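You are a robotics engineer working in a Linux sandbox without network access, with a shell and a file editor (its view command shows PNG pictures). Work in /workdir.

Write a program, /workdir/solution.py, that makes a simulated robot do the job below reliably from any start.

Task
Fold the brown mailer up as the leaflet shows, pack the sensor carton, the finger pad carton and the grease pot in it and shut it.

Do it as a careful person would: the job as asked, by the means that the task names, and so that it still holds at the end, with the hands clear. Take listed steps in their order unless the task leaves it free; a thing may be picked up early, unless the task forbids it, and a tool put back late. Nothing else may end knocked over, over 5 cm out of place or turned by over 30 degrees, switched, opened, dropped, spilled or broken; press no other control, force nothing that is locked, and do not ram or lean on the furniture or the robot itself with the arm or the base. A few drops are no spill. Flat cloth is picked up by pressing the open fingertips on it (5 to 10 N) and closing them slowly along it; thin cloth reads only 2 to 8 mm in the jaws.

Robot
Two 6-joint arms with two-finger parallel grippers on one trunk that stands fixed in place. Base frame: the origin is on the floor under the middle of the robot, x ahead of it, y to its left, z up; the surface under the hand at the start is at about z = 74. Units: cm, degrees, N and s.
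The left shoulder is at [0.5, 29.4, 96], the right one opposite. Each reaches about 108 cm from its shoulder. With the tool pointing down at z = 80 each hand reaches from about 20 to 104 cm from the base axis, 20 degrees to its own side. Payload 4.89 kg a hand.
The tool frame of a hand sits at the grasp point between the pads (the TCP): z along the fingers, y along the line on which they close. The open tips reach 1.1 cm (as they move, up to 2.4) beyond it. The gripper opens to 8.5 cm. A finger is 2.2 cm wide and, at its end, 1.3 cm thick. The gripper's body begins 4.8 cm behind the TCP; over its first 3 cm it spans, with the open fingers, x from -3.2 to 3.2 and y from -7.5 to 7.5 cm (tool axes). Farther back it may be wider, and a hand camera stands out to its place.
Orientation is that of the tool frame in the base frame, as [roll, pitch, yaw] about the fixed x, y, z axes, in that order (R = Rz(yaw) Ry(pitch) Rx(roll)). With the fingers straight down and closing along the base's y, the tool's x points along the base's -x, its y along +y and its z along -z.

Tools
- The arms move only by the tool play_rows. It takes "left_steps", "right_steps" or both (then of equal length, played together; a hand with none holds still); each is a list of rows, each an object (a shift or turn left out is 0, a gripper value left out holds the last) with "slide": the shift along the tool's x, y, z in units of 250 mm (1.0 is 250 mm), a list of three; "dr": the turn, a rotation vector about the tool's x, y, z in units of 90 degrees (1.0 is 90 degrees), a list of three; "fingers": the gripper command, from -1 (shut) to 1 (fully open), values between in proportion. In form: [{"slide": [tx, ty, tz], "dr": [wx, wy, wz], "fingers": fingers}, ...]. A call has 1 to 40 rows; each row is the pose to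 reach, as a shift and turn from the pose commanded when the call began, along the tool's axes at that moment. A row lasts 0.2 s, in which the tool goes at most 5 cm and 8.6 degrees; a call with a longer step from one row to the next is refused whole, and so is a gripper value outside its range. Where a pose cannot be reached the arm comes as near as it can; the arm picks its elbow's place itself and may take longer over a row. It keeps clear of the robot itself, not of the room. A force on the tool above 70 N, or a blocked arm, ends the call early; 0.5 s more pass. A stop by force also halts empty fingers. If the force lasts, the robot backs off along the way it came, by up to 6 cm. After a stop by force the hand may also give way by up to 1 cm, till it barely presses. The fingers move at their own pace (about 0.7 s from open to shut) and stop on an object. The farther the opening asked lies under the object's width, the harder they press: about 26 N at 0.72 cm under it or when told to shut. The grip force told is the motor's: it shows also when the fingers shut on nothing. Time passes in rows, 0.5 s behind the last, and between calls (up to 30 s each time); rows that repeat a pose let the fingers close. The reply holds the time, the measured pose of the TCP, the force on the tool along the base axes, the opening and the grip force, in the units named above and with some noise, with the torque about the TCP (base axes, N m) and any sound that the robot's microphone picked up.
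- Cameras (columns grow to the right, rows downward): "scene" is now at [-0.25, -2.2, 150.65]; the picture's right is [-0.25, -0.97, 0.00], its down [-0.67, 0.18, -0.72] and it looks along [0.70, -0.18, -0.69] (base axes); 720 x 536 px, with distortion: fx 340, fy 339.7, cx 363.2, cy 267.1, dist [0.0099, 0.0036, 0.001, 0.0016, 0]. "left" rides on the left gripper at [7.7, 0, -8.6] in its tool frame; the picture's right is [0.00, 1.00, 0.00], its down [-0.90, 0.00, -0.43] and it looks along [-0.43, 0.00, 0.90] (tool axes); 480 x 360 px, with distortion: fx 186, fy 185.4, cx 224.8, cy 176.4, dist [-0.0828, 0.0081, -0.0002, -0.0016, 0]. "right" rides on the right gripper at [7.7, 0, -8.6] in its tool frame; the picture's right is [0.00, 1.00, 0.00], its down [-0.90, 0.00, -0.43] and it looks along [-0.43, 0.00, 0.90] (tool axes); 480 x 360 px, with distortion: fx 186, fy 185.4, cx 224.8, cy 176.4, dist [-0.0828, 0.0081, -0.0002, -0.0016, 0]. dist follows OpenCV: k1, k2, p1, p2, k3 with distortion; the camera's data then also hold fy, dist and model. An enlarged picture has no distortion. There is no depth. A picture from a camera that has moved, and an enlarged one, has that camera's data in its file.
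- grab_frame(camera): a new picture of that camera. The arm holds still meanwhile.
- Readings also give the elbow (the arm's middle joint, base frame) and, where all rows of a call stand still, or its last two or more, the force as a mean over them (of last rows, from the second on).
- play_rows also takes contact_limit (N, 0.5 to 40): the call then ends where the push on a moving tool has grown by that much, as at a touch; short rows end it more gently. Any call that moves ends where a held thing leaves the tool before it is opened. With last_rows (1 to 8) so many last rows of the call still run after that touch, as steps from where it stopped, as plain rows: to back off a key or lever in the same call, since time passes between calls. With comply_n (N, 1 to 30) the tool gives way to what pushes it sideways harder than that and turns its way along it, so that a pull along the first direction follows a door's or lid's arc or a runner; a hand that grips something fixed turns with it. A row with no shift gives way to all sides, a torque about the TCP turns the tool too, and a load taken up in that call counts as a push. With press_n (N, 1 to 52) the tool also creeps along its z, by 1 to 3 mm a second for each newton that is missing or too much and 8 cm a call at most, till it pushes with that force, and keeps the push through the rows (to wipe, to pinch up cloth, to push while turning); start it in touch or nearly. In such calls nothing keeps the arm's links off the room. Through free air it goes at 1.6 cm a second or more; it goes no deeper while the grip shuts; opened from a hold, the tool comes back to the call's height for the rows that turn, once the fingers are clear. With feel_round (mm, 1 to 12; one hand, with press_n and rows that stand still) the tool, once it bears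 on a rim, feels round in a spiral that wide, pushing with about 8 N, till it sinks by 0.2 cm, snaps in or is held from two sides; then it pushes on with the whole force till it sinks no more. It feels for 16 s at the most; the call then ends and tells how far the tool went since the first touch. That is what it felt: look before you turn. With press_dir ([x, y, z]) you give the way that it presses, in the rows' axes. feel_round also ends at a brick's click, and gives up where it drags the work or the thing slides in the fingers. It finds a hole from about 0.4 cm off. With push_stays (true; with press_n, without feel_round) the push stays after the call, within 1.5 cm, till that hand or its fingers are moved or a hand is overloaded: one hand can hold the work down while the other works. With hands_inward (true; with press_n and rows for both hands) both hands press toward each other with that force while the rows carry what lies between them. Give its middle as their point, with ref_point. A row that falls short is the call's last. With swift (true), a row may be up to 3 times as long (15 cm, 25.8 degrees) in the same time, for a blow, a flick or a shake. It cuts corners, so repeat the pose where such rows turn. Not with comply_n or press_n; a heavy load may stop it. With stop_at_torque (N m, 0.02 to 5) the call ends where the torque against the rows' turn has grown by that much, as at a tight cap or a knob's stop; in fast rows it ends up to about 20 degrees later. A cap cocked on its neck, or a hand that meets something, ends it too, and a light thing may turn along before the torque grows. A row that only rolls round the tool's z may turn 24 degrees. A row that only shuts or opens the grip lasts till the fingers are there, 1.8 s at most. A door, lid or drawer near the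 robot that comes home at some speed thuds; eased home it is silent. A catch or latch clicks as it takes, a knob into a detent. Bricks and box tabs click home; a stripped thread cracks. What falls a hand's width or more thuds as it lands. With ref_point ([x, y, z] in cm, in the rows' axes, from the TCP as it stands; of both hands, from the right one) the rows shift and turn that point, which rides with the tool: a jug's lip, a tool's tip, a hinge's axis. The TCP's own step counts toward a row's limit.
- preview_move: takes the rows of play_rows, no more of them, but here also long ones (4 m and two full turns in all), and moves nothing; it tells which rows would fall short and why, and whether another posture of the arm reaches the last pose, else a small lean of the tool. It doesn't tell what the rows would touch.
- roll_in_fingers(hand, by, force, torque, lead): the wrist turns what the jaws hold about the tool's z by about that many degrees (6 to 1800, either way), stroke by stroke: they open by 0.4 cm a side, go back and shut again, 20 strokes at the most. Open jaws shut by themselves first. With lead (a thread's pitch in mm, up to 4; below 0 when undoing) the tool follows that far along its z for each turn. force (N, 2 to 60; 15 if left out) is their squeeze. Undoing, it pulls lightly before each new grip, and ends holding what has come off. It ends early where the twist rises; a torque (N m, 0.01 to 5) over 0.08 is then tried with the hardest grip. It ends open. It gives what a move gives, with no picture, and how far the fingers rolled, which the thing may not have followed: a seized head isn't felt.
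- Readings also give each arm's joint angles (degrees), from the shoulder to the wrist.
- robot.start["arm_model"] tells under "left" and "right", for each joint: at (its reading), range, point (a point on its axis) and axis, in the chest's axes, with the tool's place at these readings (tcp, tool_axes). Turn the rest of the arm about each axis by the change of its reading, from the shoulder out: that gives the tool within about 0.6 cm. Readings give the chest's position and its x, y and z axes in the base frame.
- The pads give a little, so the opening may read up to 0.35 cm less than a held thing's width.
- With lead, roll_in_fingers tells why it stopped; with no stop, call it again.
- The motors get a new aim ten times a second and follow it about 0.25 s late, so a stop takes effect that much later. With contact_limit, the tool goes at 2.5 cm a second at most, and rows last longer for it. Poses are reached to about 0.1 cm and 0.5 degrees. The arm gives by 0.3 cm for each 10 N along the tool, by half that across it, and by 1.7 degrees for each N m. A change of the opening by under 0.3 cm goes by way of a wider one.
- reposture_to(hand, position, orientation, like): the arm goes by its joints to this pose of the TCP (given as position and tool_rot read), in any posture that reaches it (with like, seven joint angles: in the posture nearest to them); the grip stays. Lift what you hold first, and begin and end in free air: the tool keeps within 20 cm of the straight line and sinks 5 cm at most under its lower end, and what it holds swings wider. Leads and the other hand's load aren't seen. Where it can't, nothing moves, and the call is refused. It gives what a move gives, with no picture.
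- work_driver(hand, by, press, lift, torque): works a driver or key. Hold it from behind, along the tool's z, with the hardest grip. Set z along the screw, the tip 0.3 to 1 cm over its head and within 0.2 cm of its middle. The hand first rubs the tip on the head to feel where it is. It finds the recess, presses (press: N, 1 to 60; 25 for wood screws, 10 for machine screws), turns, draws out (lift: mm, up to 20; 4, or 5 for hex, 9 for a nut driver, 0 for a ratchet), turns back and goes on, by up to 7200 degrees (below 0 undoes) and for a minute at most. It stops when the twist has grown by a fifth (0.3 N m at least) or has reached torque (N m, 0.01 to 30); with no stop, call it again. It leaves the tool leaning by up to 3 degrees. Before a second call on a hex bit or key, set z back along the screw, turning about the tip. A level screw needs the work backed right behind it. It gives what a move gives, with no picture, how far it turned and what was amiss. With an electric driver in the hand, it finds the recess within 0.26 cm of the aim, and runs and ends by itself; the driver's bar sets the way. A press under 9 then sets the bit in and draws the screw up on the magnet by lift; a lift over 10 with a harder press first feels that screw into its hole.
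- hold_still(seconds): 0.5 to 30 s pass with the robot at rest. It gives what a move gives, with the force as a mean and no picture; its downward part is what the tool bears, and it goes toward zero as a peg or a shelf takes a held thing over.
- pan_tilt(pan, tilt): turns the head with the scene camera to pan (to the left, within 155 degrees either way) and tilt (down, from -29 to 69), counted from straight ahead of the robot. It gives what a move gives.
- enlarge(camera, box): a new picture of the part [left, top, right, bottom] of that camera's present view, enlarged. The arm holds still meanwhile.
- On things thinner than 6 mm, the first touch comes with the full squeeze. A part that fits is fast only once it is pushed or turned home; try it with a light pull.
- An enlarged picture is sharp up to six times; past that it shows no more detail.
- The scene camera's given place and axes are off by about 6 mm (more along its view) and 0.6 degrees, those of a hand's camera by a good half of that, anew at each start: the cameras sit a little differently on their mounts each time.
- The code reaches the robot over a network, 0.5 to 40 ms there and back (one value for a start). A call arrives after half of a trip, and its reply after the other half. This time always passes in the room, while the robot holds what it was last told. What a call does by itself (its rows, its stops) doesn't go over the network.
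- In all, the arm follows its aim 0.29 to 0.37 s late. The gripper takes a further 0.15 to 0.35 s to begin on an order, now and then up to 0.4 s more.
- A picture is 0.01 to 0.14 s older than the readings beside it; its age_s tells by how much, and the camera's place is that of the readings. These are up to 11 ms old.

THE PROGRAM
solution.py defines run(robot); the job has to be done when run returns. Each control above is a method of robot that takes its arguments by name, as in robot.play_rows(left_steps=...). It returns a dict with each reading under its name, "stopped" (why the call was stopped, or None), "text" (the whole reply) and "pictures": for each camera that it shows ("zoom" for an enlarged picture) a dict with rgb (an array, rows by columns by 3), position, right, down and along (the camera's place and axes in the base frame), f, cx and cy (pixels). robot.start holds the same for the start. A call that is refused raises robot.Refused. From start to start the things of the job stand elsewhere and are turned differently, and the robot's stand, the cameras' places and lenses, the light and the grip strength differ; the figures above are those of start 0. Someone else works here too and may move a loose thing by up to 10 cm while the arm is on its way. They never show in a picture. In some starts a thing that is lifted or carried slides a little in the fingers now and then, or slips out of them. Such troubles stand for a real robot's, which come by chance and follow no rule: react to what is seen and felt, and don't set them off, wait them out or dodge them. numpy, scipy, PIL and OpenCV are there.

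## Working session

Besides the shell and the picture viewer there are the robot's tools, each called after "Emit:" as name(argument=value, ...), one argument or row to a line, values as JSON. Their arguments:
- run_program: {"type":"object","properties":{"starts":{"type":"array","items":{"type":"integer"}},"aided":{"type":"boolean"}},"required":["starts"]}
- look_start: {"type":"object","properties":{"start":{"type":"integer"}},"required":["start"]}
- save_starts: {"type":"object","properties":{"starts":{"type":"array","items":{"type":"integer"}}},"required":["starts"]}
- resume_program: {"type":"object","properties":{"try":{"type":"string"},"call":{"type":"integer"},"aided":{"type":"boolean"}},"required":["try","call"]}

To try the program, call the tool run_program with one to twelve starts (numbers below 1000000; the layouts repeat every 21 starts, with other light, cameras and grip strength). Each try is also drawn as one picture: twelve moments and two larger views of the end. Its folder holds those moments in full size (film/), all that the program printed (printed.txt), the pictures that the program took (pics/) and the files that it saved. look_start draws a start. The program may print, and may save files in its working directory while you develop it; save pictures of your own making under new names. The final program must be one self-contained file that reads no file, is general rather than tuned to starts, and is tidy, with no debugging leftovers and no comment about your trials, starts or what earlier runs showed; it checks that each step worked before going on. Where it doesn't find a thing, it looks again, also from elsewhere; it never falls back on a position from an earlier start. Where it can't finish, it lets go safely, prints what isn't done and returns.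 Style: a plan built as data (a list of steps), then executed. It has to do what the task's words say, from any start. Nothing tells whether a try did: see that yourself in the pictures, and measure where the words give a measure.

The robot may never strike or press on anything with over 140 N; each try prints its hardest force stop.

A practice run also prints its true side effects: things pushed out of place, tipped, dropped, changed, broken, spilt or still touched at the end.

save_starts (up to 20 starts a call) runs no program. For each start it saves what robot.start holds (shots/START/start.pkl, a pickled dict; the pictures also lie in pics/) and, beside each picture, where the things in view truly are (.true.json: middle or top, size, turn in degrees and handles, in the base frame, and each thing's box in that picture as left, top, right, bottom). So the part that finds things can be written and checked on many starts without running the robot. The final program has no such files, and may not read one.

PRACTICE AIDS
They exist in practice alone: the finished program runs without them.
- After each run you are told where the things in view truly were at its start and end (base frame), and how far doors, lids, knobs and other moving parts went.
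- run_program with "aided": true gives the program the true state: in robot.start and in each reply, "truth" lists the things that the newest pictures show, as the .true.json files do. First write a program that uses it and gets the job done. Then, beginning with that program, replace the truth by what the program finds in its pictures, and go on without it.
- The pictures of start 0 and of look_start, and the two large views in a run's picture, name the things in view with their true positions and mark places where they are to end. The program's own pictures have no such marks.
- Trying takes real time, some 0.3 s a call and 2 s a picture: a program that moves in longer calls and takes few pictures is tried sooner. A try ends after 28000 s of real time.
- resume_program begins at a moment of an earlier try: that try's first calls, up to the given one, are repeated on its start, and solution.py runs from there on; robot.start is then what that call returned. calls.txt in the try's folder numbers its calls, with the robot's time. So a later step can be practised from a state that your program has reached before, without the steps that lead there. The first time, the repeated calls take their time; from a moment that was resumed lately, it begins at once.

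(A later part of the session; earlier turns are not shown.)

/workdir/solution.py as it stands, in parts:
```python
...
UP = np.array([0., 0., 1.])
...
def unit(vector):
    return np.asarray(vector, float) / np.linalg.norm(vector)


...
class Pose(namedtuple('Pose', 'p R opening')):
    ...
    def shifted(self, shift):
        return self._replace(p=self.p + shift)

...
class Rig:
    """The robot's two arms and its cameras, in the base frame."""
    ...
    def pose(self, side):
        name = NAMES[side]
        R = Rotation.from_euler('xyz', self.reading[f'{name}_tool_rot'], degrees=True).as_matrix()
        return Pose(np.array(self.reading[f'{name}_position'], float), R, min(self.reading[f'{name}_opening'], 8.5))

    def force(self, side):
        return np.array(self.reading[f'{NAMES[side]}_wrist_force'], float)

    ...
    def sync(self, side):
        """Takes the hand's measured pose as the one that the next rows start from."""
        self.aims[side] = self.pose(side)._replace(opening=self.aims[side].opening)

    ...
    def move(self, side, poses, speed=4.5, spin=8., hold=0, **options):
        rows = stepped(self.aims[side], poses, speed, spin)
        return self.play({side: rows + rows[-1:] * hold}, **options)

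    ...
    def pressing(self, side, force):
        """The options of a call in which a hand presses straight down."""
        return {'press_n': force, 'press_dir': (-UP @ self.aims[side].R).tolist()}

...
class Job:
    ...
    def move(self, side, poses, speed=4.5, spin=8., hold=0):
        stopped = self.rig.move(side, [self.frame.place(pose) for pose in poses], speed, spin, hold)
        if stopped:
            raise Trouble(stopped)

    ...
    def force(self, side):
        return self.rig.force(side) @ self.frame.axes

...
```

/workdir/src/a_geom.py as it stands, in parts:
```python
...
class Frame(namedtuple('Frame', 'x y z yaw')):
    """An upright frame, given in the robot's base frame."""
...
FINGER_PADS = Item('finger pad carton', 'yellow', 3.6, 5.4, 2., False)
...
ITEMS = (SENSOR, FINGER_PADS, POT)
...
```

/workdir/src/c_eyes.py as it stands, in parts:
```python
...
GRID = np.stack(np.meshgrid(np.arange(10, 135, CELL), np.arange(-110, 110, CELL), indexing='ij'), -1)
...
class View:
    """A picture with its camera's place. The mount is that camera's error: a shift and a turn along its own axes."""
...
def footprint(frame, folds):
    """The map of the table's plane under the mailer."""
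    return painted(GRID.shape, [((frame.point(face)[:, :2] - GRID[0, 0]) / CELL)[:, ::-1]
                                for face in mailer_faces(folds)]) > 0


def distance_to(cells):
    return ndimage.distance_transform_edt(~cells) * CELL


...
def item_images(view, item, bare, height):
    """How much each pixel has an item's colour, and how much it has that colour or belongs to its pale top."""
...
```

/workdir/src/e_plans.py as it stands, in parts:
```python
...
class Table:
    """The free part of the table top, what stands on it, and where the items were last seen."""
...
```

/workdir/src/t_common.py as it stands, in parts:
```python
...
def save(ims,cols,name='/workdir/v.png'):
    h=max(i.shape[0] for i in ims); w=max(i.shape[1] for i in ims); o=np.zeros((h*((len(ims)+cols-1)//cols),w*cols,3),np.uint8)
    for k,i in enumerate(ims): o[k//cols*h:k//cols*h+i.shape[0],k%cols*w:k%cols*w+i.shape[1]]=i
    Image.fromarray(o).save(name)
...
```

```bash
cd /workdir; for d in $(ls -d runs/* | tail -2); do echo $d; grep -v 'the force on the tool changed' $d/log.txt | cut -c1-170; done
```

```text
runs/036_start10
== 0 find the mailer and the items at call 0
survey (58.0 -23.0 -105.0) {'s': np.float64(0.95), 'f': np.float64(0.87), 'g': np.float64(0.97)}
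#6 10s survey e[-0.50 0.03 -0.5]
== 1 slide the blank to where both hands reach it at call 6
#7 sight g scene 0.92 (68.6 -39.4 -4.1) e[-1.17 0.24 0]
#10 sight g right 0.95 (69.8 -40.1 -7.4) e[-0.02 -0.52 0]
#13 27s gripped 3.98
#15 31s set down 3.98 0.00
#20 41s found 0.96  e[-0.09 -0.42 -0.6]
table 74.07
   stop: stopped in row 5 (right hand): the held thing left the tool; the commanded pose is now the measured one
#26 55s slid e[-0.63 0.04 -1.0]
#28 57s found 1.00  e[-0.04 -0.54 -0.7]
== 2 check the cameras against the blank at call 28
#41 77s calibrated 1.00 [ 0.72  0.64 -0.28  0.74 -0.51 -0.35  0.49  0.09  0.3  -0.02  0.03  0.39
 -0.25  0.   -0.27 -0.05  0.19 -0.22] e[0.04 -0.04 -0.4]
== 3 raise the back wall at call 41
#45 89s held lF[-0 -4 43]
#49 98s 42 -0.13 rF[4 8 4] TF=41
#51 102s 50 rF[-0 4 0] TF=48
#55 114s pinched rF[-0 -2 1] TF=89
#59 124s on lid rF[-1 1 3] BW=86 L=5 TF=-1 e[0.15 -0.17 -1.3]
#61 136s over rF[-3 -1 8] lF[0 -3 41] BW=162 LBE=-76 L=-74
#68 152s found 0.85 back wall:95 lid:-43 tuck flap:25 rF[-1 -1 -0] lF[0 -0 -0] RBE=-43 e[0.03 -0.03 -0.2]
== 4 raise the front wall at call 68
#73 165s held lF[1 1 42] BW=91 LBE=-43 L=-37
#77 173s 42 -0.07 rF[3 -12 7] FW=40
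#79 178s 50 rF[-1 -6 2] FW=49
#81 190s over rF[-0 -1 4] FW=159 LFE=-64 RFE=-64 e[0.06 0.09 1.0]
#85 200s found 0.79 front wall:88 rF[0 0 0] lF[0 1 -0] LFE=-35 RFE=-35 e[0.04 0.01 -0.2]
== 5 fold the near ears in at call 85
#89 211s held lF[2 -3 41] FW=94 LWT=3
#92 227s ear over BW=83 RBE=163
#96 245s ear over FW=87 RBE=95 RFE=163
   stop: stopped in row 7 (left hand): the held thing left the tool; the commanded pose is now the measured one
#101 256s found 0.64 right front ear:90 right back ear:97 lF[0 1 -1] RFE=95 e[0.04 0.02 -0.1]
== 6 fold the far ears in at call 101
#105 269s held rF[-2 -3 41] RWT=3
#108 286s ear over LBE=157
#112 303s ear over LBE=91 LFE=169
   stop: stopped in row 6 (right hand): the held thing left the tool; the commanded pose is now the measured one
#117 314s found 0.73 left front ear:90 left back ear:93 rF[0 -1 0] LFE=98 e[0.03 0.00 0.1]
== 7 roll the far side wall in at call 117
#121 324s held rF[-5 -2 43]
#126 333s 42 -0.11 lF[-6 -3 4] LIW=30 LWT=14
#128 338s 50 lF[-2 -0 1] LIW=33 LOW=4
#130 344s pinched lF[11 2 -1] LIW=40 LOW=11
#132 354s up lF[0 0 -10] LIW=17 LOW=86 LWT=1
#142 370s compressed 4.0 rF[1 1 42] lF[-12 -4 12] LIW=-45 LOW=42 LWT=110 e[0.24 0.14 -0.9]
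#144 374s off lF[0 -1 0] LIW=-17 LWT=62
#146 381s V LOW=90 LWT=76
#147 383s astride 4.3 LIW=-2 LWT=90
#148 384s astride 4.0 LIW=25 LWT=87
#149 386s astride 3.3 LFE=90 LIW=44 LWT=94
#150 387s astride 2.2 LIW=62
#151 388s astride 1.2 lF[9 -1 1] LIW=78 LWT=89
#153 392s down clicks 0 lF[3 -3 11] LIW=105 LWT=76
#158 400s found 0.71 left outer wall:88 rF[0 0 0] lF[0 -1 -0] LIW=94 LWT=86 e[0.01 0.04 -0.6]
== 8 roll the near side wall in at call 158
#162 410s held lF[1 -1 42]
#167 421s 42 -0.08 rF[5 -1 3] RIW=30 RWT=14
#169 426s 50 rF[2 1 1] RIW=34
#171 430s pinched rF[-15 1 -1] RIW=42 ROW=10
#173 440s up rF[-1 -0 -10] RIW=15 ROW=87 RWT=0 e[0.02 0.25 0.2]
#183 456s compressed 4.0 rF[11 -2 13] lF[-1 2 42] RIW=-49 ROW=48 RWT=108
#185 460s off rF[0 -0 -0] RIW=-19 RWT=61
#187 467s V RIW=-15 ROW=91 RWT=76
#188 469s astride 4.3 RIW=-3 ROW=84 RWT=97
#189 470s astride 4.0 rF[-1 0 3] RBE=105 RIW=35 ROW=90 RWT=78
#190 472s astride 3.3 rF[-0 -1 0] RBE=89 RFE=89 RIW=40 RWT=99
#191 473s astride 2.2 RIW=56
#192 474s astride 1.2 rF[-8 -1 2] RIW=71 RWT=94
   !! heard: click
#194 477s down clicks 1 rF[-2 -1 14] RIW=92 RWT=88
#199 485s found 0.86 right outer wall:92 rF[0 -1 0] lF[-1 -1 -0] e[-0.12 -0.09 -0.0]
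== 9 pack the sensor carton at call 199
#200 sight s scene 0.00 None 
#201 sight s scene 0.50 (20.3 -33.5 59.1) e[-74.51 -32.46 -40]
#204 sight s right 0.94 (94.8 -1.0 99.1) e[-0.05 -0.02 0]
#205 sight s scene 0.95 (94.8 -0.9 99.1) e[-0.05 0.12 0]
#208 sight s right 0.97 (94.7 -1.0 99.6) e[-0.09 0.04 1]
#211 506s gripped 4.00 BW=86 TF=22
#213 511s set down 4.00 0.00 L=-41
#216 sight s scene 0.95 (84.5 -4.2 99.9) e[-0.02 0.08 1]
#219 sight s right 0.98 (84.5 -4.3 99.9) e[0.00 0.02 1]
#222 526s gripped 4.00
#224 534s set down 4.00 0.00 s(2.6 0.5 1.3 -0)
#228 sight s right 0.96 (57.5 -25.6 74.8) e[0.23 0.03 -0]
#228 540s packed [2.9 0.6 0. ] e[0.32 -0.18 0.0]
   !! heard: click
#232 549s spread rF[1 1 5] LIW=91 LWT=88 e[-0.19 -0.22 0.6] s(5.7 0.3 1.3 -8)
#235 sight s right 0.93 (56.6 -28.2 68.1) e[0.18 -0.07 0]
#237 556s found 0.86  rF[-0 -0 0] e[-0.14 -0.08 0.4]
== 10 pack the finger pad carton at call 237
#238 sight f scene 0.57 (87.4 19.1 160.8) e[-0.25 0.04 -2]
#239 sight f scene 0.00 None 
#242 sight f left 0.72 (87.4 19.2 162.8) e[-0.20 0.09 -0]
#245 sight f left 0.12 (87.6 19.1 -16.6) e[-0.03 0.02 0]
#246 sight f scene 0.75 (87.4 19.2 163.0) e[-0.19 0.13 -0]
#249 sight f left 0.12 (87.6 19.1 -16.8) e[-0.03 0.00 0]
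#250 sight f scene 0.76 (87.4 19.2 163.0) e[-0.17 0.13 -0]
#253 sight f left 0.13 (87.6 19.1 -15.9) e[-0.02 0.01 1]
#254 sight f scene 0.76 (87.4 19.2 162.8) e[-0.17 0.14 -0]
#257 sight f left 0.15 (87.5 19.1 162.9) e[-0.05 -0.01 -0]
#258 sight f scene 0.76 (87.4 19.2 163.2) e[-0.16 0.14 0]
#261 sight f left 0.10 (87.6 19.1 -16.6) e[-0.03 0.04 0]
#262 sight f scene 0.76 (87.4 19.2 163.2) e[-0.17 0.14 0]
TROUBLE the finger pad carton could not be gripped ['pack:1396', 'pick:1147']
#264 592s failed
#266 598s end
runs/036_start2
== 0 find the mailer and the items at call 0
survey (53.0 26.0 -75.0) {'s': np.float64(0.97), 'f': np.float64(0.87), 'g': np.float64(0.97)}
#6 11s survey e[0.05 -0.53 -0.2]
== 1 slide the blank to where both hands reach it at call 6
#7 sight g scene 0.95 (46.9 12.4 0.2) e[-0.13 -0.66 0]
#10 sight g left 0.96 (47.0 13.0 -1.6) e[0.01 -0.11 0]
#13 30s gripped 3.93
#15 35s set down 3.93 0.00
#20 46s found 1.00  e[0.10 -0.05 -0.3]
table 74.06
   stop: stopped in row 5 (left hand): the force on the tool passed its limit at 70 N (the readings are from after the 
   stop: stopped in row 3 (left hand): the held thing left the tool; the commanded pose is now the measured one
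#26 58s slid e[-26.66 9.15 -61.0]
TROUBLE the mailer does not look as it should ['arrange:1227', 'find_mailer:1046']
#29 61s failed
#30 67s end
```

```bash
cd /workdir; ls -l --time-style=full-iso runs/036_start10 | awk '{print $7,$9}' | sort | awk 'NR%6==1'; ls -l --time-style=full-iso runs/036_start2 | awk '{print $7,$9}' | sort | awk 'NR%6==1'; sed -n 18,30p runs/036_start2/calls.txt | cut -c1-250; cat src/t_common.py
```

```text
 
13:11:14.095442833 view_000_left.pkl
13:11:47.525064881 view_007_scene.pkl
13:13:09.272113035 view_035_right.pkl
13:15:59.128611638 state_4.pkl
13:21:15.111202113 state_7.pkl
13:27:00.319499079 view_201_scene.pkl
13:28:16.203503590 view_228_right.pkl
13:28:49.053712234 view_242_left.pkl
13:29:12.615487522 view_254_scene.pkl
13:29:30.967508034 printed.txt
 
13:11:14.108503954 view_000_left.pkl
13:11:48.806448365 view_007_scene.pkl
13:12:57.379448972 printed.txt
18 41.8 s play_rows
19 45.9 s play_rows
20 45.9 s enlarge
21 47.9 s play_rows
22 51.1 s play_rows
23 53.5 s play_rows
24 55.0 s play_rows
25 56.0 s play_rows
26 58.3 s play_rows
27 61.2 s play_rows
28 61.2 s enlarge
29 61.4 s enlarge
30 67.1 s play_rows
import pickle,glob,json,os,sys,time
from PIL import Image
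def truth(s):
    T={}
    for f in glob.glob(f'/workdir/shots/{s}/pics/*.true.json'):
        for t in json.load(open(f))['things']: T[t['name']]=t
    return T
def read_pose(r,s):
    n=NAMES[s]; return Pose(np.array(r[n+'_position']),Rotation.from_euler('xyz',r[n+'_tool_rot'],degrees=True).as_matrix(),r[n+'_opening'])
def start_views(s):
    r=pickle.load(open(f'/workdir/shots/{s}/start.pkl','rb'))
    balls=np.vstack([arm_balls(k,read_pose(r,k)) for k in NAMES])
    return [View(c,r['pictures'][c],np.zeros(6),balls) for c in ('scene','left','right')]
STARTS=sorted(map(int,os.listdir('/workdir/shots')))
def save(ims,cols,name='/workdir/v.png'):
    h=max(i.shape[0] for i in ims); w=max(i.shape[1] for i in ims); o=np.zeros((h*((len(ims)+cols-1)//cols),w*cols,3),np.uint8)
    for k,i in enumerate(ims): o[k//cols*h:k//cols*h+i.shape[0],k%cols*w:k%cols*w+i.shape[1]]=i
    Image.fromarray(o).save(name)
def overlay(v,faces,col=(0,255,0),im=None):
    if im is None: im=(v.lens['rgb']*(.6+.4*v.clear[...,None])).astype(np.uint8)
    i,n=v.silhouette(faces)
    for p in v.project(np.vstack(faces)[i]): cv2.circle(im,tuple(np.round(p).astype(int).tolist()),1,col,-1)
    return im
```

View /workdir/runs/036_start10/film.png

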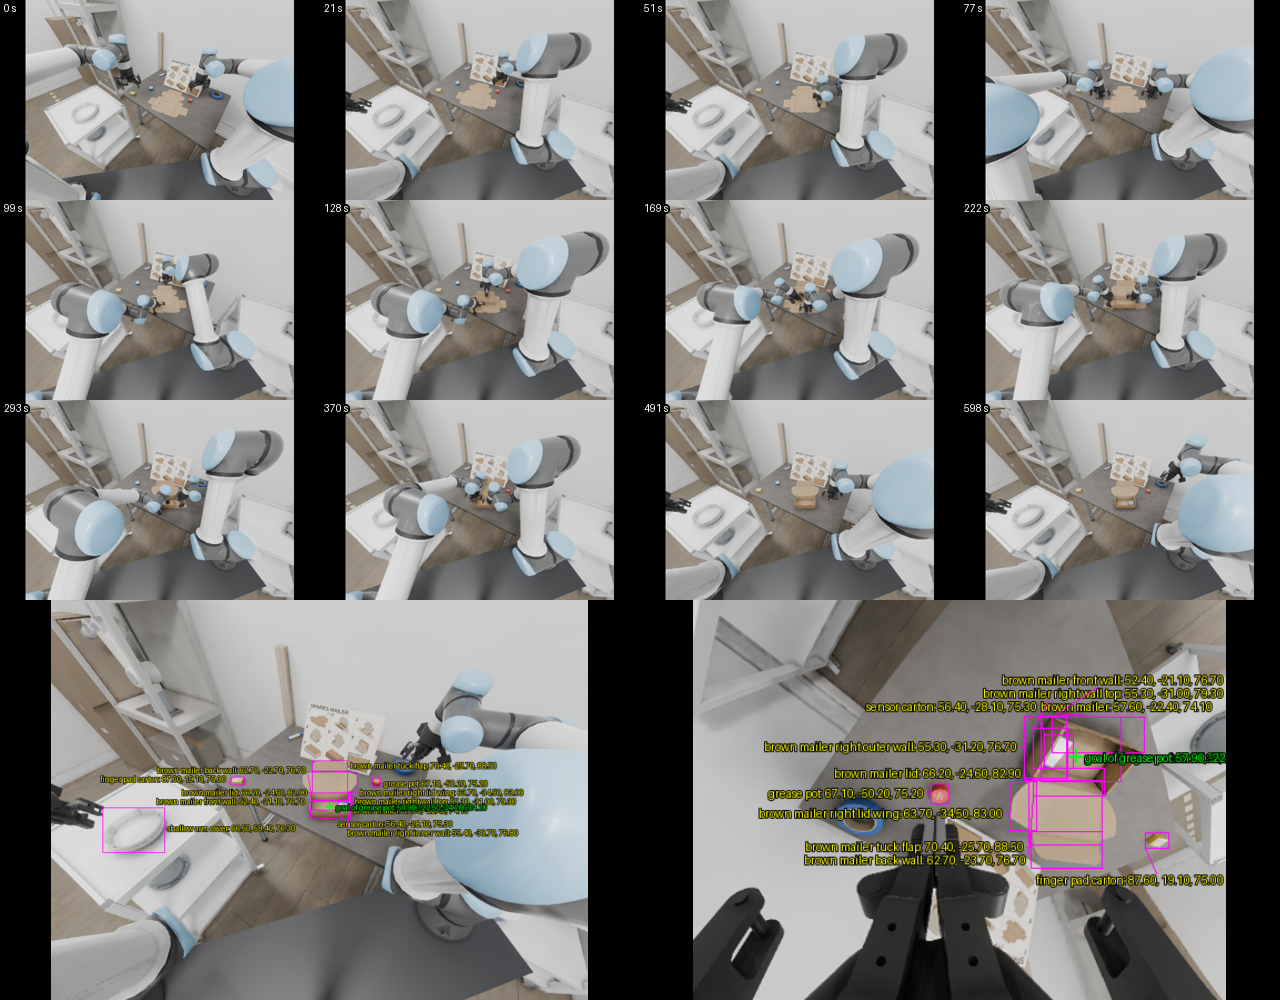

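```bash
cd /workdir; cat >> src/t_common.py <<'EOF'
def load(run,call):
    f=glob.glob(f'/workdir/runs/{run}/view_{call:03d}_*.pkl')[0]; return load_file(f)
def load_file(f):
    d=pickle.load(open(f,'rb')); p=dict(d['picture'],rgb=cv2.imdecode(d['png'],1))
    v=View(d['camera'],p,d['mount'],d['balls']); v.d=d; return v
def state(run,k):
    st=pickle.load(open(f'/workdir/runs/{run}/state_{k}.pkl','rb'))
    return st,Table(np.unpackbits(st['top'])[:GRID[..., 0].size].reshape(GRID.shape[:2]) > 0, {ITEMS[i]: Frame(*f) for i, f in st['items0']})
EOF
cat > src/t5.py <<'EOF'
st,table=state('036_start10',10); ims=[]
for c in (238,242,245):
    v=load('036_start10',c); F=Frame(*v.d['frame'])
    bare = table.bare & (table.room > 2) & (distance_to(footprint(F, v.d['folds'])) > 2)
    col,body=item_images(v,FINGER_PADS,bare,74)
    ims+=[v.lens['rgb'],(np.dstack([col,body,body*0])*255).astype(np.uint8)]
save([cv2.resize(i,None,fx=.7,fy=.7) for i in ims],2)
EOF
cat ot; ./ot t5.py
```

```text
#!/bin/bash
mkdir -p /tmp/fake; cd /tmp/fake; f=$1; shift; cat /workdir/src/[a-f]_*.py /workdir/src/t_common.py /workdir/src/$f > t_$$.py; python3 t_$$.py "$@"; rm t_$$.py
```

View /workdir/v.png

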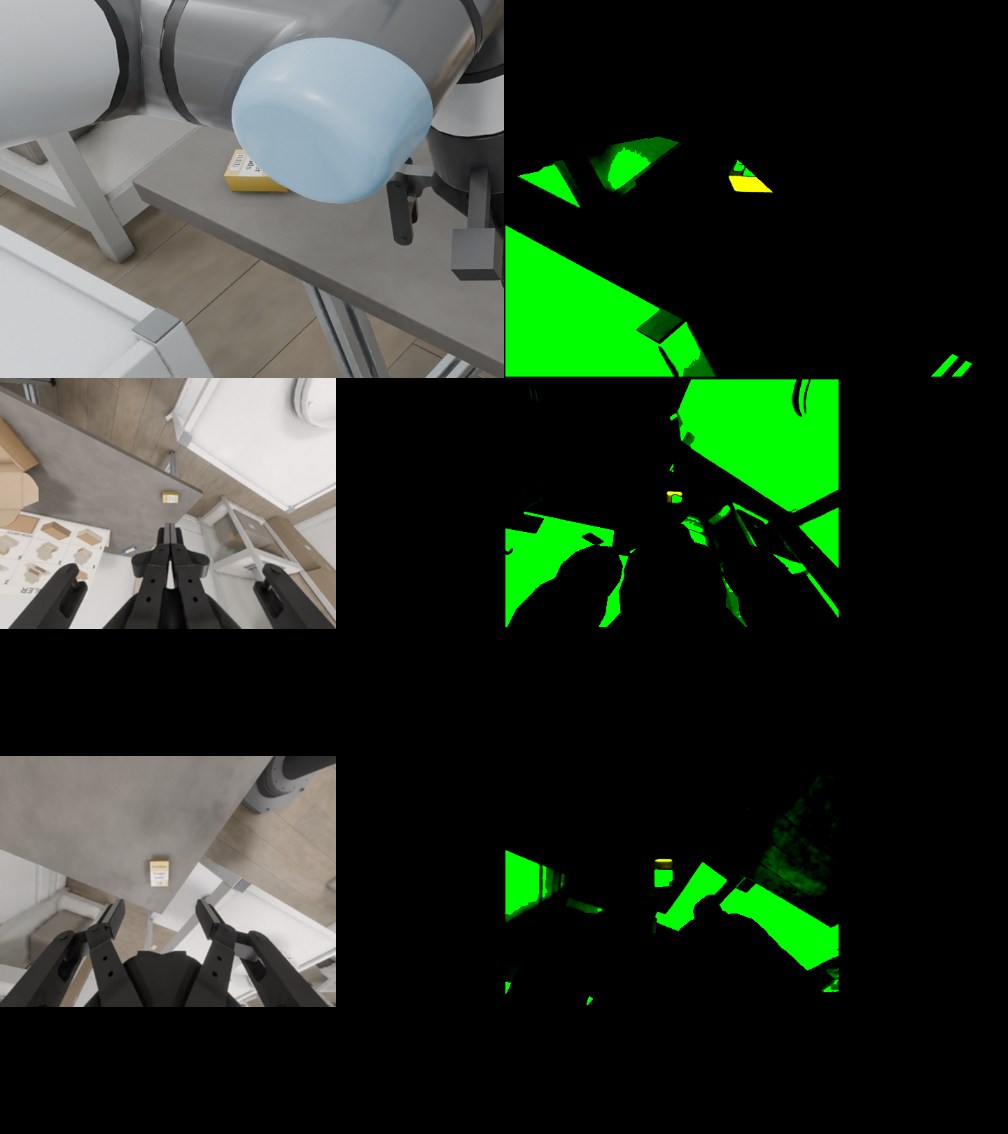

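View /workdir/runs/036_start2/film.png

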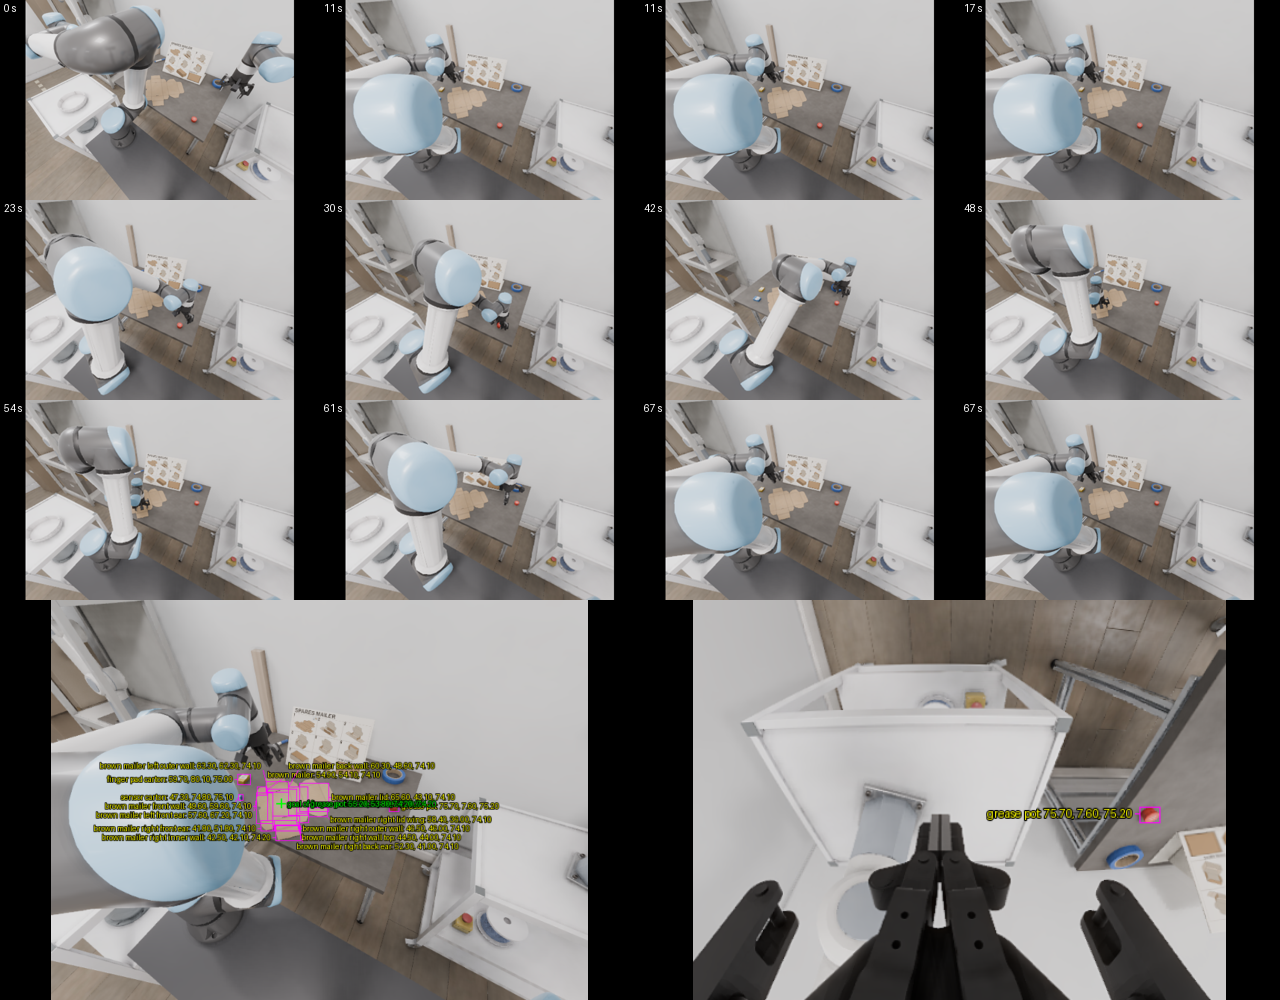

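```bash
cd /workdir; grep -n "press_n" -B6 -A6 dev/steps.py | head -70; grep -ln "drag" dev/*.py; grep -n "def drag" -A22 dev/*.py | head -50
```

```text
51-    p, R = b.cmd[h]
52-    for _ in range(2):
53-        if not b.go(v=.6, hold=2, **{h: [(p + Z * 3.6, R)]})['stopped']: break
54-    sync(b, h)
55-def hold_down(b, h, against=np.zeros(3), n=42):
56-    touch(b, h); p, R = b.cmd[h]
57:    opts = dict(press_n=n, push_stays=True, press_dir=(R.T @ -Z).tolist())
58-    radial = unit((p - [6, 42 * SIDE[h], 0]) * [1, 1, 0])
59-    b.go(v=.06, hold=4, opts=opts, **{h: [(p - radial * .2, R)]})
60-    p, R = b.cmd[h]; side = (b.force(h) - against) * [1, 1, 0]
61-    if np.linalg.norm(side) > 3: b.go(v=.06, hold=2, opts=opts, **{h: [(p + side / 40, R)]})
62-def lift_flap(b, F, h, hinge, out, L, finger, top, drift=(0, 0)):
63-    """crease a flat flap by friction on its edge, then get under it and push it over to the angle top"""
--
201-    hold_down(b, HAND[-s], F[1] @ against); F = b.mailer(); show(b, F, 'held')
202-    return F
203-
204-def drag(b, F, h, goal, yaw, s=1, n=30):
205-    G = (np.array([*goal, 74.]), rotv(Z, yaw)); P = grip([s * 11.7, 0, .15], attitude([s, 0]), 8.2)
206-    transit(b, F, 12, **{h: raised(P, 1.)}); touch(b, h); p, R = b.cmd[h]
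207:    opts = dict(press_n=n, press_dir=(R.T @ -Z).tolist())
208-    b.go(hold=3, opts=opts, **{h: [(p, R)]}); p, R = b.cmd[h]; show(b, F, 'pressed'); log(F[1].T @ b.last[h + '_moment'])
209-    way = []
210-    for t in np.linspace(0, 1, 12)[1:]:
211-        T = slerp(F[1], G[1], t) @ F[1].T
212-        way.append((F[0] + (G[0] - F[0]) * t + T @ (p - F[0]), T @ R))
213-    b.go(v=1.5, w=6, hold=1, opts=opts, **{h: way}); show(b, G, 'dragged'); log(G[1].T @ b.last[h + '_moment'])
dev/e7.py
dev/steps.py
dev/steps_032.py
dev/steps.py:204:def drag(b, F, h, goal, yaw, s=1, n=30):
dev/steps.py-205-    G = (np.array([*goal, 74.]), rotv(Z, yaw)); P = grip([s * 11.7, 0, .15], attitude([s, 0]), 8.2)
dev/steps.py-206-    transit(b, F, 12, **{h: raised(P, 1.)}); touch(b, h); p, R = b.cmd[h]
dev/steps.py-207-    opts = dict(press_n=n, press_dir=(R.T @ -Z).tolist())
dev/steps.py-208-    b.go(hold=3, opts=opts, **{h: [(p, R)]}); p, R = b.cmd[h]; show(b, F, 'pressed'); log(F[1].T @ b.last[h + '_moment'])
dev/steps.py-209-    way = []
dev/steps.py-210-    for t in np.linspace(0, 1, 12)[1:]:
dev/steps.py-211-        T = slerp(F[1], G[1], t) @ F[1].T
dev/steps.py-212-        way.append((F[0] + (G[0] - F[0]) * t + T @ (p - F[0]), T @ R))
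dev/steps.py-213-    b.go(v=1.5, w=6, hold=1, opts=opts, **{h: way}); show(b, G, 'dragged'); log(G[1].T @ b.last[h + '_moment'])
dev/steps.py-214-    let_go(b, h); show(b, G, 'free')
dev/steps.py-215-
dev/steps.py-216-WALL = 88.
dev/steps.py-217-def rim_holder(s):
dev/steps.py-218-    R = attitude([s, 0], 14)
dev/steps.py-219-    return grip([s * 8.7, -3.6, 5.45], R, 0., (-1.1, 0, 0))
dev/steps.py-220-def on_tuck(s, u, lid, tuck, o=0., up=1.4):
dev/steps.py-221-    R = attitude([s, 0], 90. - lid - tuck, (0, 1))
dev/steps.py-222-    return grip(np.array([u, *chain(WALL, lid)]) - R[:, 2] * up, R, o)
dev/steps.py-223-def on_lid(s, o=0., down=1.):
dev/steps.py-224-    return grip(np.array([s * 3., *chain(WALL, 90)]) - Z * down, attitude([s, 0], 20), o)
dev/steps.py-225-def wing_pose(s, a, d=3.4):
dev/steps.py-226-    t = math.radians(a); along, normal = np.array([s * math.cos(t), -math.sin(t), 0]), np.array([s * math.sin(t), math.cos(t), 0])
--
dev/steps_032.py:204:def drag(b, F, h, goal, yaw, s=1, n=30):
dev/steps_032.py-205-    G = (np.array([*goal, 74.]), rotv(Z, yaw)); P = grip([s * 11.7, 0, .15], attitude([s, 0]), 8.2)
dev/steps_032.py-206-    transit(b, F, 12, **{h: raised(P, 1.)}); touch(b, h); p, R = b.cmd[h]
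dev/steps_032.py-207-    opts = dict(press_n=n, press_dir=(R.T @ -Z).tolist())
dev/steps_032.py-208-    b.go(hold=3, opts=opts, **{h: [(p, R)]}); p, R = b.cmd[h]; show(b, F, 'pressed'); log(F[1].T @ b.last[h + '_moment'])
dev/steps_032.py-209-    way = []
dev/steps_032.py-210-    for t in np.linspace(0, 1, 12)[1:]:
dev/steps_032.py-211-        T = slerp(F[1], G[1], t) @ F[1].T
dev/steps_032.py-212-        way.append((F[0] + (G[0] - F[0]) * t + T @ (p - F[0]), T @ R))
dev/steps_032.py-213-    b.go(v=1.5, w=6, hold=1, opts=opts, **{h: way}); show(b, G, 'dragged'); log(G[1].T @ b.last[h + '_moment'])
dev/steps_032.py-214-    let_go(b, h); show(b, G, 'free')
dev/steps_032.py-215-
dev/steps_032.py-216-WALL = 88.
dev/steps_032.py-217-def rim_holder(s):
dev/steps_032.py-218-    R = attitude([s, 0], 14)
dev/steps_032.py-219-    return grip([s * 8.7, -3.6, 5.45], R, 0., (-1.1, 0, 0))
dev/steps_032.py-220-def on_tuck(s, u, lid, tuck, o=0., up=1.4):
dev/steps_032.py-221-    R = attitude([s, 0], 90. - lid - tuck, (0, 1))
dev/steps_032.py-222-    return grip(np.array([u, *chain(WALL, lid)]) - R[:, 2] * up, R, o)
dev/steps_032.py-223-def on_lid(s, o=0., down=1.):
dev/steps_032.py-224-    return grip(np.array([s * 3., *chain(WALL, 90)]) - Z * down, attitude([s, 0], 20), o)
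dev/steps_032.py-225-def wing_pose(s, a, d=3.4):
dev/steps_032.py-226-    t = math.radians(a); along, normal = np.array([s * math.cos(t), -math.sin(t), 0]), np.array([s * math.sin(t), math.cos(t), 0])
```

```bash
cd /workdir; cat > src/e1.py <<'EOF'
def noted(*a): pass
def unsafe(*a): print('unsafe')
def run(robot):
    robot.start.setdefault('pictures', {})
    rig = Rig(robot); s = -1
    def pr(tag, st): print(tag, np.round(rig.pose(s).p, 2), np.round(rig.force(s)), np.round(rig.reading['left_moment'], 2), st and st[:60])
    pr('start', None)
    d = unit([-.8, -1.9, 0]); 
    for v, n in ((.4, 6), (.8, 6), (.8, 6), (1.5, 3), (1.5, 6)):
        st = rig.move(s, [rig.aims[s].shifted(d * v * n)], v, **rig.pressing(s, 30.)); pr(f'v{v}', st)
        if st: break
EOF
cat src/[a-d]_*.py src/e1.py > solution.py
```

```text
(no output)
```

Emit:
resume_program(
  try="036_start2",
  call=24,
)

```text
start 2: the program ran to its end; ended at 55 s after 1 calls; force stops 1, the hardest at 70 N; side effects: spares box right side is still touched; picture: runs/037_start2/film.png
truly, at the start (base frame, cm): brown mailer middle [55.7, 56.0, 74.1], turned -136.0 degrees; sensor carton middle [47.3, 74.8, 75.1], turned 6.0 degrees; brown mailer inside top [55.9, 55.7, 74.2], turned -136.0 degrees; finger pad carton middle [59.7, 80.1, 75.0], turned 99.0 degrees; grease pot middle [47.0, 13.1, 75.2], turned -55.0 degrees; shallow arm cover middle [0.0, 99.0, 76.3], turned -90.0 degrees
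truly, at the end (base frame, cm): brown mailer middle [55.4, 54.4, 74.1], turned -136.0 degrees; sensor carton middle [47.3, 74.8, 75.1], turned 6.0 degrees; finger pad carton middle [59.7, 80.1, 75.0], turned 99.0 degrees; grease pot middle [75.7, 7.7, 75.2], turned -55.0 degrees; brown mailer right outer wall middle [47.0, 46.3, 74.1], turned to -0.0 degrees (shut 90.0, open 0.0); brown mailer right wall top middle [45.0, 44.3, 74.1], turned to 1.3 degrees (shut 90.0, open 0.0); brown mailer right inner wall middle [43.0, 42.4, 74.2], turned to -0.1 degrees (shut 90.0, open 0.0); brown mailer right back ear middle [52.7, 41.3, 74.1], turned to 0.1 degrees (shut 90.0, open 0.0); brown mailer right front ear middle [42.2, 52.2, 74.1], turned to 0.4 degrees (shut 90.0, open 0.0); brown mailer back wall middle [60.8, 48.9, 74.1], turned to 0.0 degrees (shut 90.0, open 0.0); brown mailer front wall middle [50.1, 59.9, 74.1], turned to 0.2 degrees (shut 90.0, open 0.0); brown mailer right lid wing middle [58.8, 36.2, 74.1], turned to 0.5 degrees (shut 90.0, open 0.0); brown mailer lid middle [66.0, 43.4, 74.1], turned to 0.0 degrees (shut 90.0, open 0.0); brown mailer left outer wall middle [63.8, 62.5, 74.1], turned to -0.0 degrees (shut 90.0, open 0.0); brown mailer left back ear middle [68.6, 56.7, 74.1], turned to 0.0 degrees (shut 90.0, open 0.0); brown mailer left front ear middle [58.1, 67.5, 74.1], turned to -0.0 degrees (shut 90.0, open 0.0)
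truly, parts that move: brown mailer right outer wall turns from 90 (shut) to 0 (open) degrees: -0 at the start, -0 to -0 on the way, -0 at the end; brown mailer right wall top turns from 90 (shut) to 0 (open) degrees: -0 at the start, -0 to 1.3 on the way, 1.3 at the end; brown mailer right front ear turns from 90 (shut) to 0 (open) degrees: -0 at the start, -0 to 0.4 on the way, 0.4 at the end; brown mailer right inner wall turns from 90 (shut) to 0 (open) degrees: -0 at the start, -0.1 to -0 on the way, -0.1 at the end; brown mailer right back ear turns from 90 (shut) to 0 (open) degrees: 0 at the start, 0 to 0.1 on the way, 0.1 at the end; brown mailer front wall turns from 90 (shut) to 0 (open) degrees: 0 at the start, 0 to 0.2 on the way, 0.2 at the end; brown mailer back wall turns from 90 (shut) to 0 (open) degrees: -0 at the start, -0 to 0.1 on the way, 0 at the end; brown mailer right lid wing turns from 90 (shut) to 0 (open) degrees: 0 at the start, 0 to 0.5 on the way, 0.5 at the end
start [47.37 46.37 75.32] [-2. -1.  6.] [-0.01  0.04  0.01] None
v0.4 [47.35 46.44 75.43] [-1.  0.  3.] [-0.12 -0.09 -0.08] stopped in row 2 (left hand): the held thing left the tool;
```

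Emit:
resume_program(
  try="036_start2",
  call=23,
)

```text
start 2: the program ran to its end; ended at 56 s after 2 calls; force stops 1, the hardest at 70 N; side effects: spares box right back ear is still touched; spares box right side is still touched; picture: runs/038_start2/film.png
truly, at the start (base frame, cm): brown mailer middle [55.7, 56.0, 74.1], turned -136.0 degrees; sensor carton middle [47.3, 74.8, 75.1], turned 6.0 degrees; brown mailer inside top [55.9, 55.7, 74.2], turned -136.0 degrees; finger pad carton middle [59.7, 80.1, 75.0], turned 99.0 degrees; grease pot middle [47.0, 13.1, 75.2], turned -55.0 degrees; shallow arm cover middle [0.0, 99.0, 76.3], turned -90.0 degrees
truly, at the end (base frame, cm): brown mailer middle [54.8, 53.9, 74.1], turned -136.0 degrees; sensor carton middle [47.3, 74.8, 75.1], turned 6.0 degrees; finger pad carton middle [59.7, 80.1, 75.0], turned 99.0 degrees; grease pot middle [75.7, 7.7, 75.2], turned -55.0 degrees; brown mailer right outer wall middle [46.3, 45.8, 74.1], turned to -0.0 degrees (shut 90.0, open 0.0); brown mailer right wall top middle [44.3, 43.9, 74.1], turned to 1.3 degrees (shut 90.0, open 0.0); brown mailer right inner wall middle [42.3, 41.9, 74.2], turned to -0.0 degrees (shut 90.0, open 0.0); brown mailer right back ear middle [52.0, 40.8, 74.1], turned to 0.1 degrees (shut 90.0, open 0.0); brown mailer right front ear middle [41.6, 51.7, 74.1], turned to 0.5 degrees (shut 90.0, open 0.0); brown mailer back wall middle [60.1, 48.3, 74.1], turned to 0.0 degrees (shut 90.0, open 0.0); brown mailer front wall middle [49.5, 59.4, 74.1], turned to 0.3 degrees (shut 90.0, open 0.0); brown mailer right lid wing middle [58.1, 35.7, 74.1], turned to 0.2 degrees (shut 90.0, open 0.0);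 brown mailer lid middle [65.3, 42.8, 74.1], turned to -0.0 degrees (shut 90.0, open 0.0); brown mailer left outer wall middle [63.2, 61.9, 74.1], turned to -0.0 degrees (shut 90.0, open 0.0); brown mailer left back ear middle [68.0, 56.0, 74.1], turned to -0.0 degrees (shut 90.0, open 0.0); brown mailer left front ear middle [57.6, 66.9, 74.1], turned to -0.0 degrees (shut 90.0, open 0.0)
truly, parts that move: brown mailer right outer wall turns from 90 (shut) to 0 (open) degrees: -0 at the start, -0 to 0.1 on the way, -0 at the end; brown mailer right wall top turns from 90 (shut) to 0 (open) degrees: -0 at the start, -0 to 1.4 on the way, 1.3 at the end; brown mailer right front ear turns from 90 (shut) to 0 (open) degrees: -0 at the start, -0 to 0.5 on the way, 0.5 at the end; brown mailer right inner wall turns from 90 (shut) to 0 (open) degrees: -0 at the start, -0 to -0 on the way, -0 at the end; brown mailer right back ear turns from 90 (shut) to 0 (open) degrees: 0 at the start, 0 to 0.2 on the way, 0.1 at the end; brown mailer front wall turns from 90 (shut) to 0 (open) degrees: 0 at the start, 0 to 0.3 on the way, 0.3 at the end; brown mailer back wall turns from 90 (shut) to 0 (open) degrees: -0 at the start, -0 to 0.1 on the way, 0 at the end; brown mailer right lid wing turns from 90 (shut) to 0 (open) degrees: 0 at the start, 0 to 0.2 on the way, 0.2 at the end
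start [47.79 47.9  75.17] [-4. -2. 28.] [0.01 0.22 0.  ] None
v0.4 [47.16 46.14 75.22] [ 4. 10. 30.] [ 0.39  0.47 -0.08] None
v0.8 [46.9  45.62 75.36] [-2. -0.  5.] [-0.05  0.   -0.01] stopped in row 3 (left hand): the force on the tool passed i
```

```bash
cd /workdir; cat > src/e1.py <<'EOF'
def noted(*a): pass
def unsafe(*a): print('unsafe')
def run(robot):
    robot.start.setdefault('pictures', {})
    rig = Rig(robot); s = -1
    def pr(tag, st): print(tag, np.round(rig.pose(s).p, 2), np.round(rig.force(s)), np.round(rig.reading['left_moment'], 2), rig.reading['left_joint angles'] if 'left_joint angles' in rig.reading else '', st and st[:400])
    pr('start', None)
    d = unit([-.8, -1.9, 0]); 
    for v, n in ((.4, 4),) + ((.1, 3),) * 8:
        st = rig.move(s, [rig.aims[s].shifted(d * v * n)], v, hold=2, **rig.pressing(s, 30.)); pr(f'v{v}', st)
        if st: break
EOF
cat src/[a-d]_*.py src/e1.py > solution.py; python3 -c "
import json,glob
for f in glob.glob('/workdir/shots/2/pics/*scene.true.json'):
    for t in json.load(open(f))['things']: print(t['name'],t.get('centre'),t.get('size'))" | grep -v 'mailer '
```

```text
sensor carton [47.3, 74.8, 75.1] [4.0, 6.0, 2.2]
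finger pad carton [59.7, 80.1, 75.0] [3.6, 5.4, 2.0]
grease pot [47.0, 13.1, 75.2] [4.0, 4.0, 2.4]
shallow arm cover [0.0, 99.0, 76.3] [20.0, 19.5, 5.0]
```

Emit:
resume_program(
  try="036_start2",
  call=23,
)

```text
start 2: the program ran to its end; ended at 71 s after 9 calls; force stops 0; side effects: spares box right back ear is still touched; spares box right side is still touched; picture: runs/039_start2/film.png
truly, at the start (base frame, cm): brown mailer middle [55.7, 56.0, 74.1], turned -136.0 degrees; sensor carton middle [47.3, 74.8, 75.1], turned 6.0 degrees; brown mailer inside top [55.9, 55.7, 74.2], turned -136.0 degrees; finger pad carton middle [59.7, 80.1, 75.0], turned 99.0 degrees; grease pot middle [47.0, 13.1, 75.2], turned -55.0 degrees; shallow arm cover middle [0.0, 99.0, 76.3], turned -90.0 degrees
truly, at the end (base frame, cm): brown mailer middle [54.3, 53.1, 74.1], turned -136.0 degrees; sensor carton middle [47.3, 74.8, 75.1], turned 6.0 degrees; brown mailer inside top [54.6, 52.8, 74.2], turned -136.0 degrees; finger pad carton middle [59.7, 80.1, 75.0], turned 99.0 degrees; grease pot middle [75.7, 7.7, 75.2], turned -55.0 degrees; brown mailer right outer wall middle [45.9, 45.0, 74.1], turned to 0.1 degrees (shut 90.0, open 0.0); brown mailer right wall top middle [43.8, 43.1, 74.1], turned to 1.2 degrees (shut 90.0, open 0.0); brown mailer right inner wall middle [41.8, 41.2, 74.1], turned to -0.0 degrees (shut 90.0, open 0.0); brown mailer right back ear middle [51.5, 40.0, 74.1], turned to 0.1 degrees (shut 90.0, open 0.0); brown mailer right front ear middle [41.1, 50.9, 74.1], turned to 0.7 degrees (shut 90.0, open 0.0); brown mailer back wall middle [59.7, 47.5, 74.1], turned to 0.0 degrees (shut 90.0, open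 0.0); brown mailer front wall middle [49.1, 58.6, 74.1], turned to 0.6 degrees (shut 90.0, open 0.0); brown mailer right lid wing middle [57.6, 34.9, 74.1], turned to 0.3 degrees (shut 90.0, open 0.0); brown mailer lid middle [64.9, 42.0, 74.1], turned to -0.0 degrees (shut 90.0, open 0.0); brown mailer left back ear middle [67.5, 55.2, 74.2], turned to -0.0 degrees (shut 90.0, open 0.0); brown mailer tuck flap middle [69.9, 36.7, 74.1], turned to -0.0 degrees (shut 90.0, open 0.0)
truly, parts that move: brown mailer right outer wall turns from 90 (shut) to 0 (open) degrees: 0 at the start, 0 to 0.1 on the way, 0.1 at the end; brown mailer right wall top turns from 90 (shut) to 0 (open) degrees: 0.8 at the start, 0.8 to 1.2 on the way, 1.2 at the end; brown mailer right inner wall turns from 90 (shut) to 0 (open) degrees: -0 at the start, -0 to -0 on the way, -0 at the end; brown mailer right back ear turns from 90 (shut) to 0 (open) degrees: 0.1 at the start, 0.1 to 0.1 on the way, 0.1 at the end; brown mailer right front ear turns from 90 (shut) to 0 (open) degrees: 0.1 at the start, 0.1 to 0.7 on the way, 0.7 at the end; brown mailer back wall turns from 90 (shut) to 0 (open) degrees: 0.1 at the start, 0 to 0.1 on the way, 0 at the end; brown mailer front wall turns from 90 (shut) to 0 (open) degrees: 0 at the start, 0 to 0.6 on the way, 0.6 at the end; brown mailer right lid wing turns from 90 (shut) to 0 (open) degrees: 0 at the start, 0 to 0.3 on the way, 0.3 at the end
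start [47.79 47.9  75.17] [-4. -2. 28.] [0.01 0.22 0.  ] [-26.6, 21.1, 0.0, 137.0, 158.5, 90.0, 17.3] None
v0.4 [47.45 46.88 75.22] [ 4.  9. 32.] [ 0.31  0.42 -0.05] [-24.9, 20.7, 0.0, 137.9, 159.4, 90.9, 19.0] None
v0.1 [47.3  46.58 75.22] [ 5.  8. 30.] [ 0.28  0.38 -0.26] [-24.6, 20.6, 0.0, 137.9, 159.1, 90.9, 19.2] None
v0.1 [47.22 46.35 75.19] [ 5.  9. 29.] [ 0.3   0.36 -0.02] [-24.4, 20.5, 0.0, 138.1, 159.1, 90.8, 19.6] None
v0.1 [47.16 46.07 75.18] [ 4.  9. 30.] [ 0.36  0.42 -0.14] [-23.9, 20.5, 0.0, 138.1, 159.0, 91.0, 19.9] None
v0.1 [46.99 45.8  75.2 ] [ 4. 10. 29.] [ 0.4   0.47 -0.18] [-23.6, 20.4, 0.0, 138.4, 159.1, 91.1, 20.2] None
v0.1 [46.87 45.52 75.17] [ 4.  8. 31.] [ 0.3   0.37 -0.04] [-23.3, 20.3, 0.0, 138.7, 159.3, 91.1, 20.6] None
v0.1 [46.76 45.22 75.16] [ 4.  9. 31.] [ 0.33  0.44 -0.12] [-22.9, 20.2, 0.0, 138.8, 159.3, 91.2, 20.8] None
v0.1 [46.67 44.94 75.19] [ 2. 10. 31.] [ 0.5  0.6 -0.3] [-22.6, 20.1, 0.0, 139.1, 159.6, 91.1, 21.1] None
v0.1 [46.56 44.72 75.17] [ 6. 10. 28.] [ 0.44  0.44 -0.24] [-22.5, 19.9, 0.0, 139.4, 159.8, 91.0, 21.4] None
```

```bash
cd /workdir; cat > src/e1.py <<'EOF'
def noted(*a): pass
def unsafe(*a): print('unsafe')
def run(robot):
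    robot.start.setdefault('pictures', {})
    rig = Rig(robot); s = -1
    d = unit([-.3, -1.9, 0]); p0 = rig.aims[s].p.copy()
    for mode, n, v in (('plain', 25, .8), ('plain', 25, 1.5), ('press', 20, .8), ('press', 30, .5), ('press', 20, 1.5), ('plain', 15, 1.5)):
        out = []
        for goal in (p0 + d * 12, p0):
            for _ in range(3):
                rig.move(s, [rig.aims[s]], hold=3, **rig.pressing(s, n))
                a = rig.aims[s]; g = a._replace(p=np.append(goal[:2], a.p[2]))
                if mode == 'plain':
                    g = g.shifted(-UP * n / 33); rig.move(s, [a.shifted(-UP * n / 33)], hold=2); f0 = rig.force(s)[2]
                    st = rig.move(s, [g], v, hold=2); out.append(f'f0={f0:.0f}')
                else:
                    st = rig.move(s, [g], v, hold=2, **rig.pressing(s, n))
                out.append(f'{np.round(rig.force(s))} {(rig.pose(s).p - p0) @ d:.1f} {st[:60] if st else ""}')
                rig.sync(s)
                if not st: break
        print(mode, n, v, out)
EOF
cat src/[a-d]_*.py src/e1.py > solution.py
```

```text
(no output)
```

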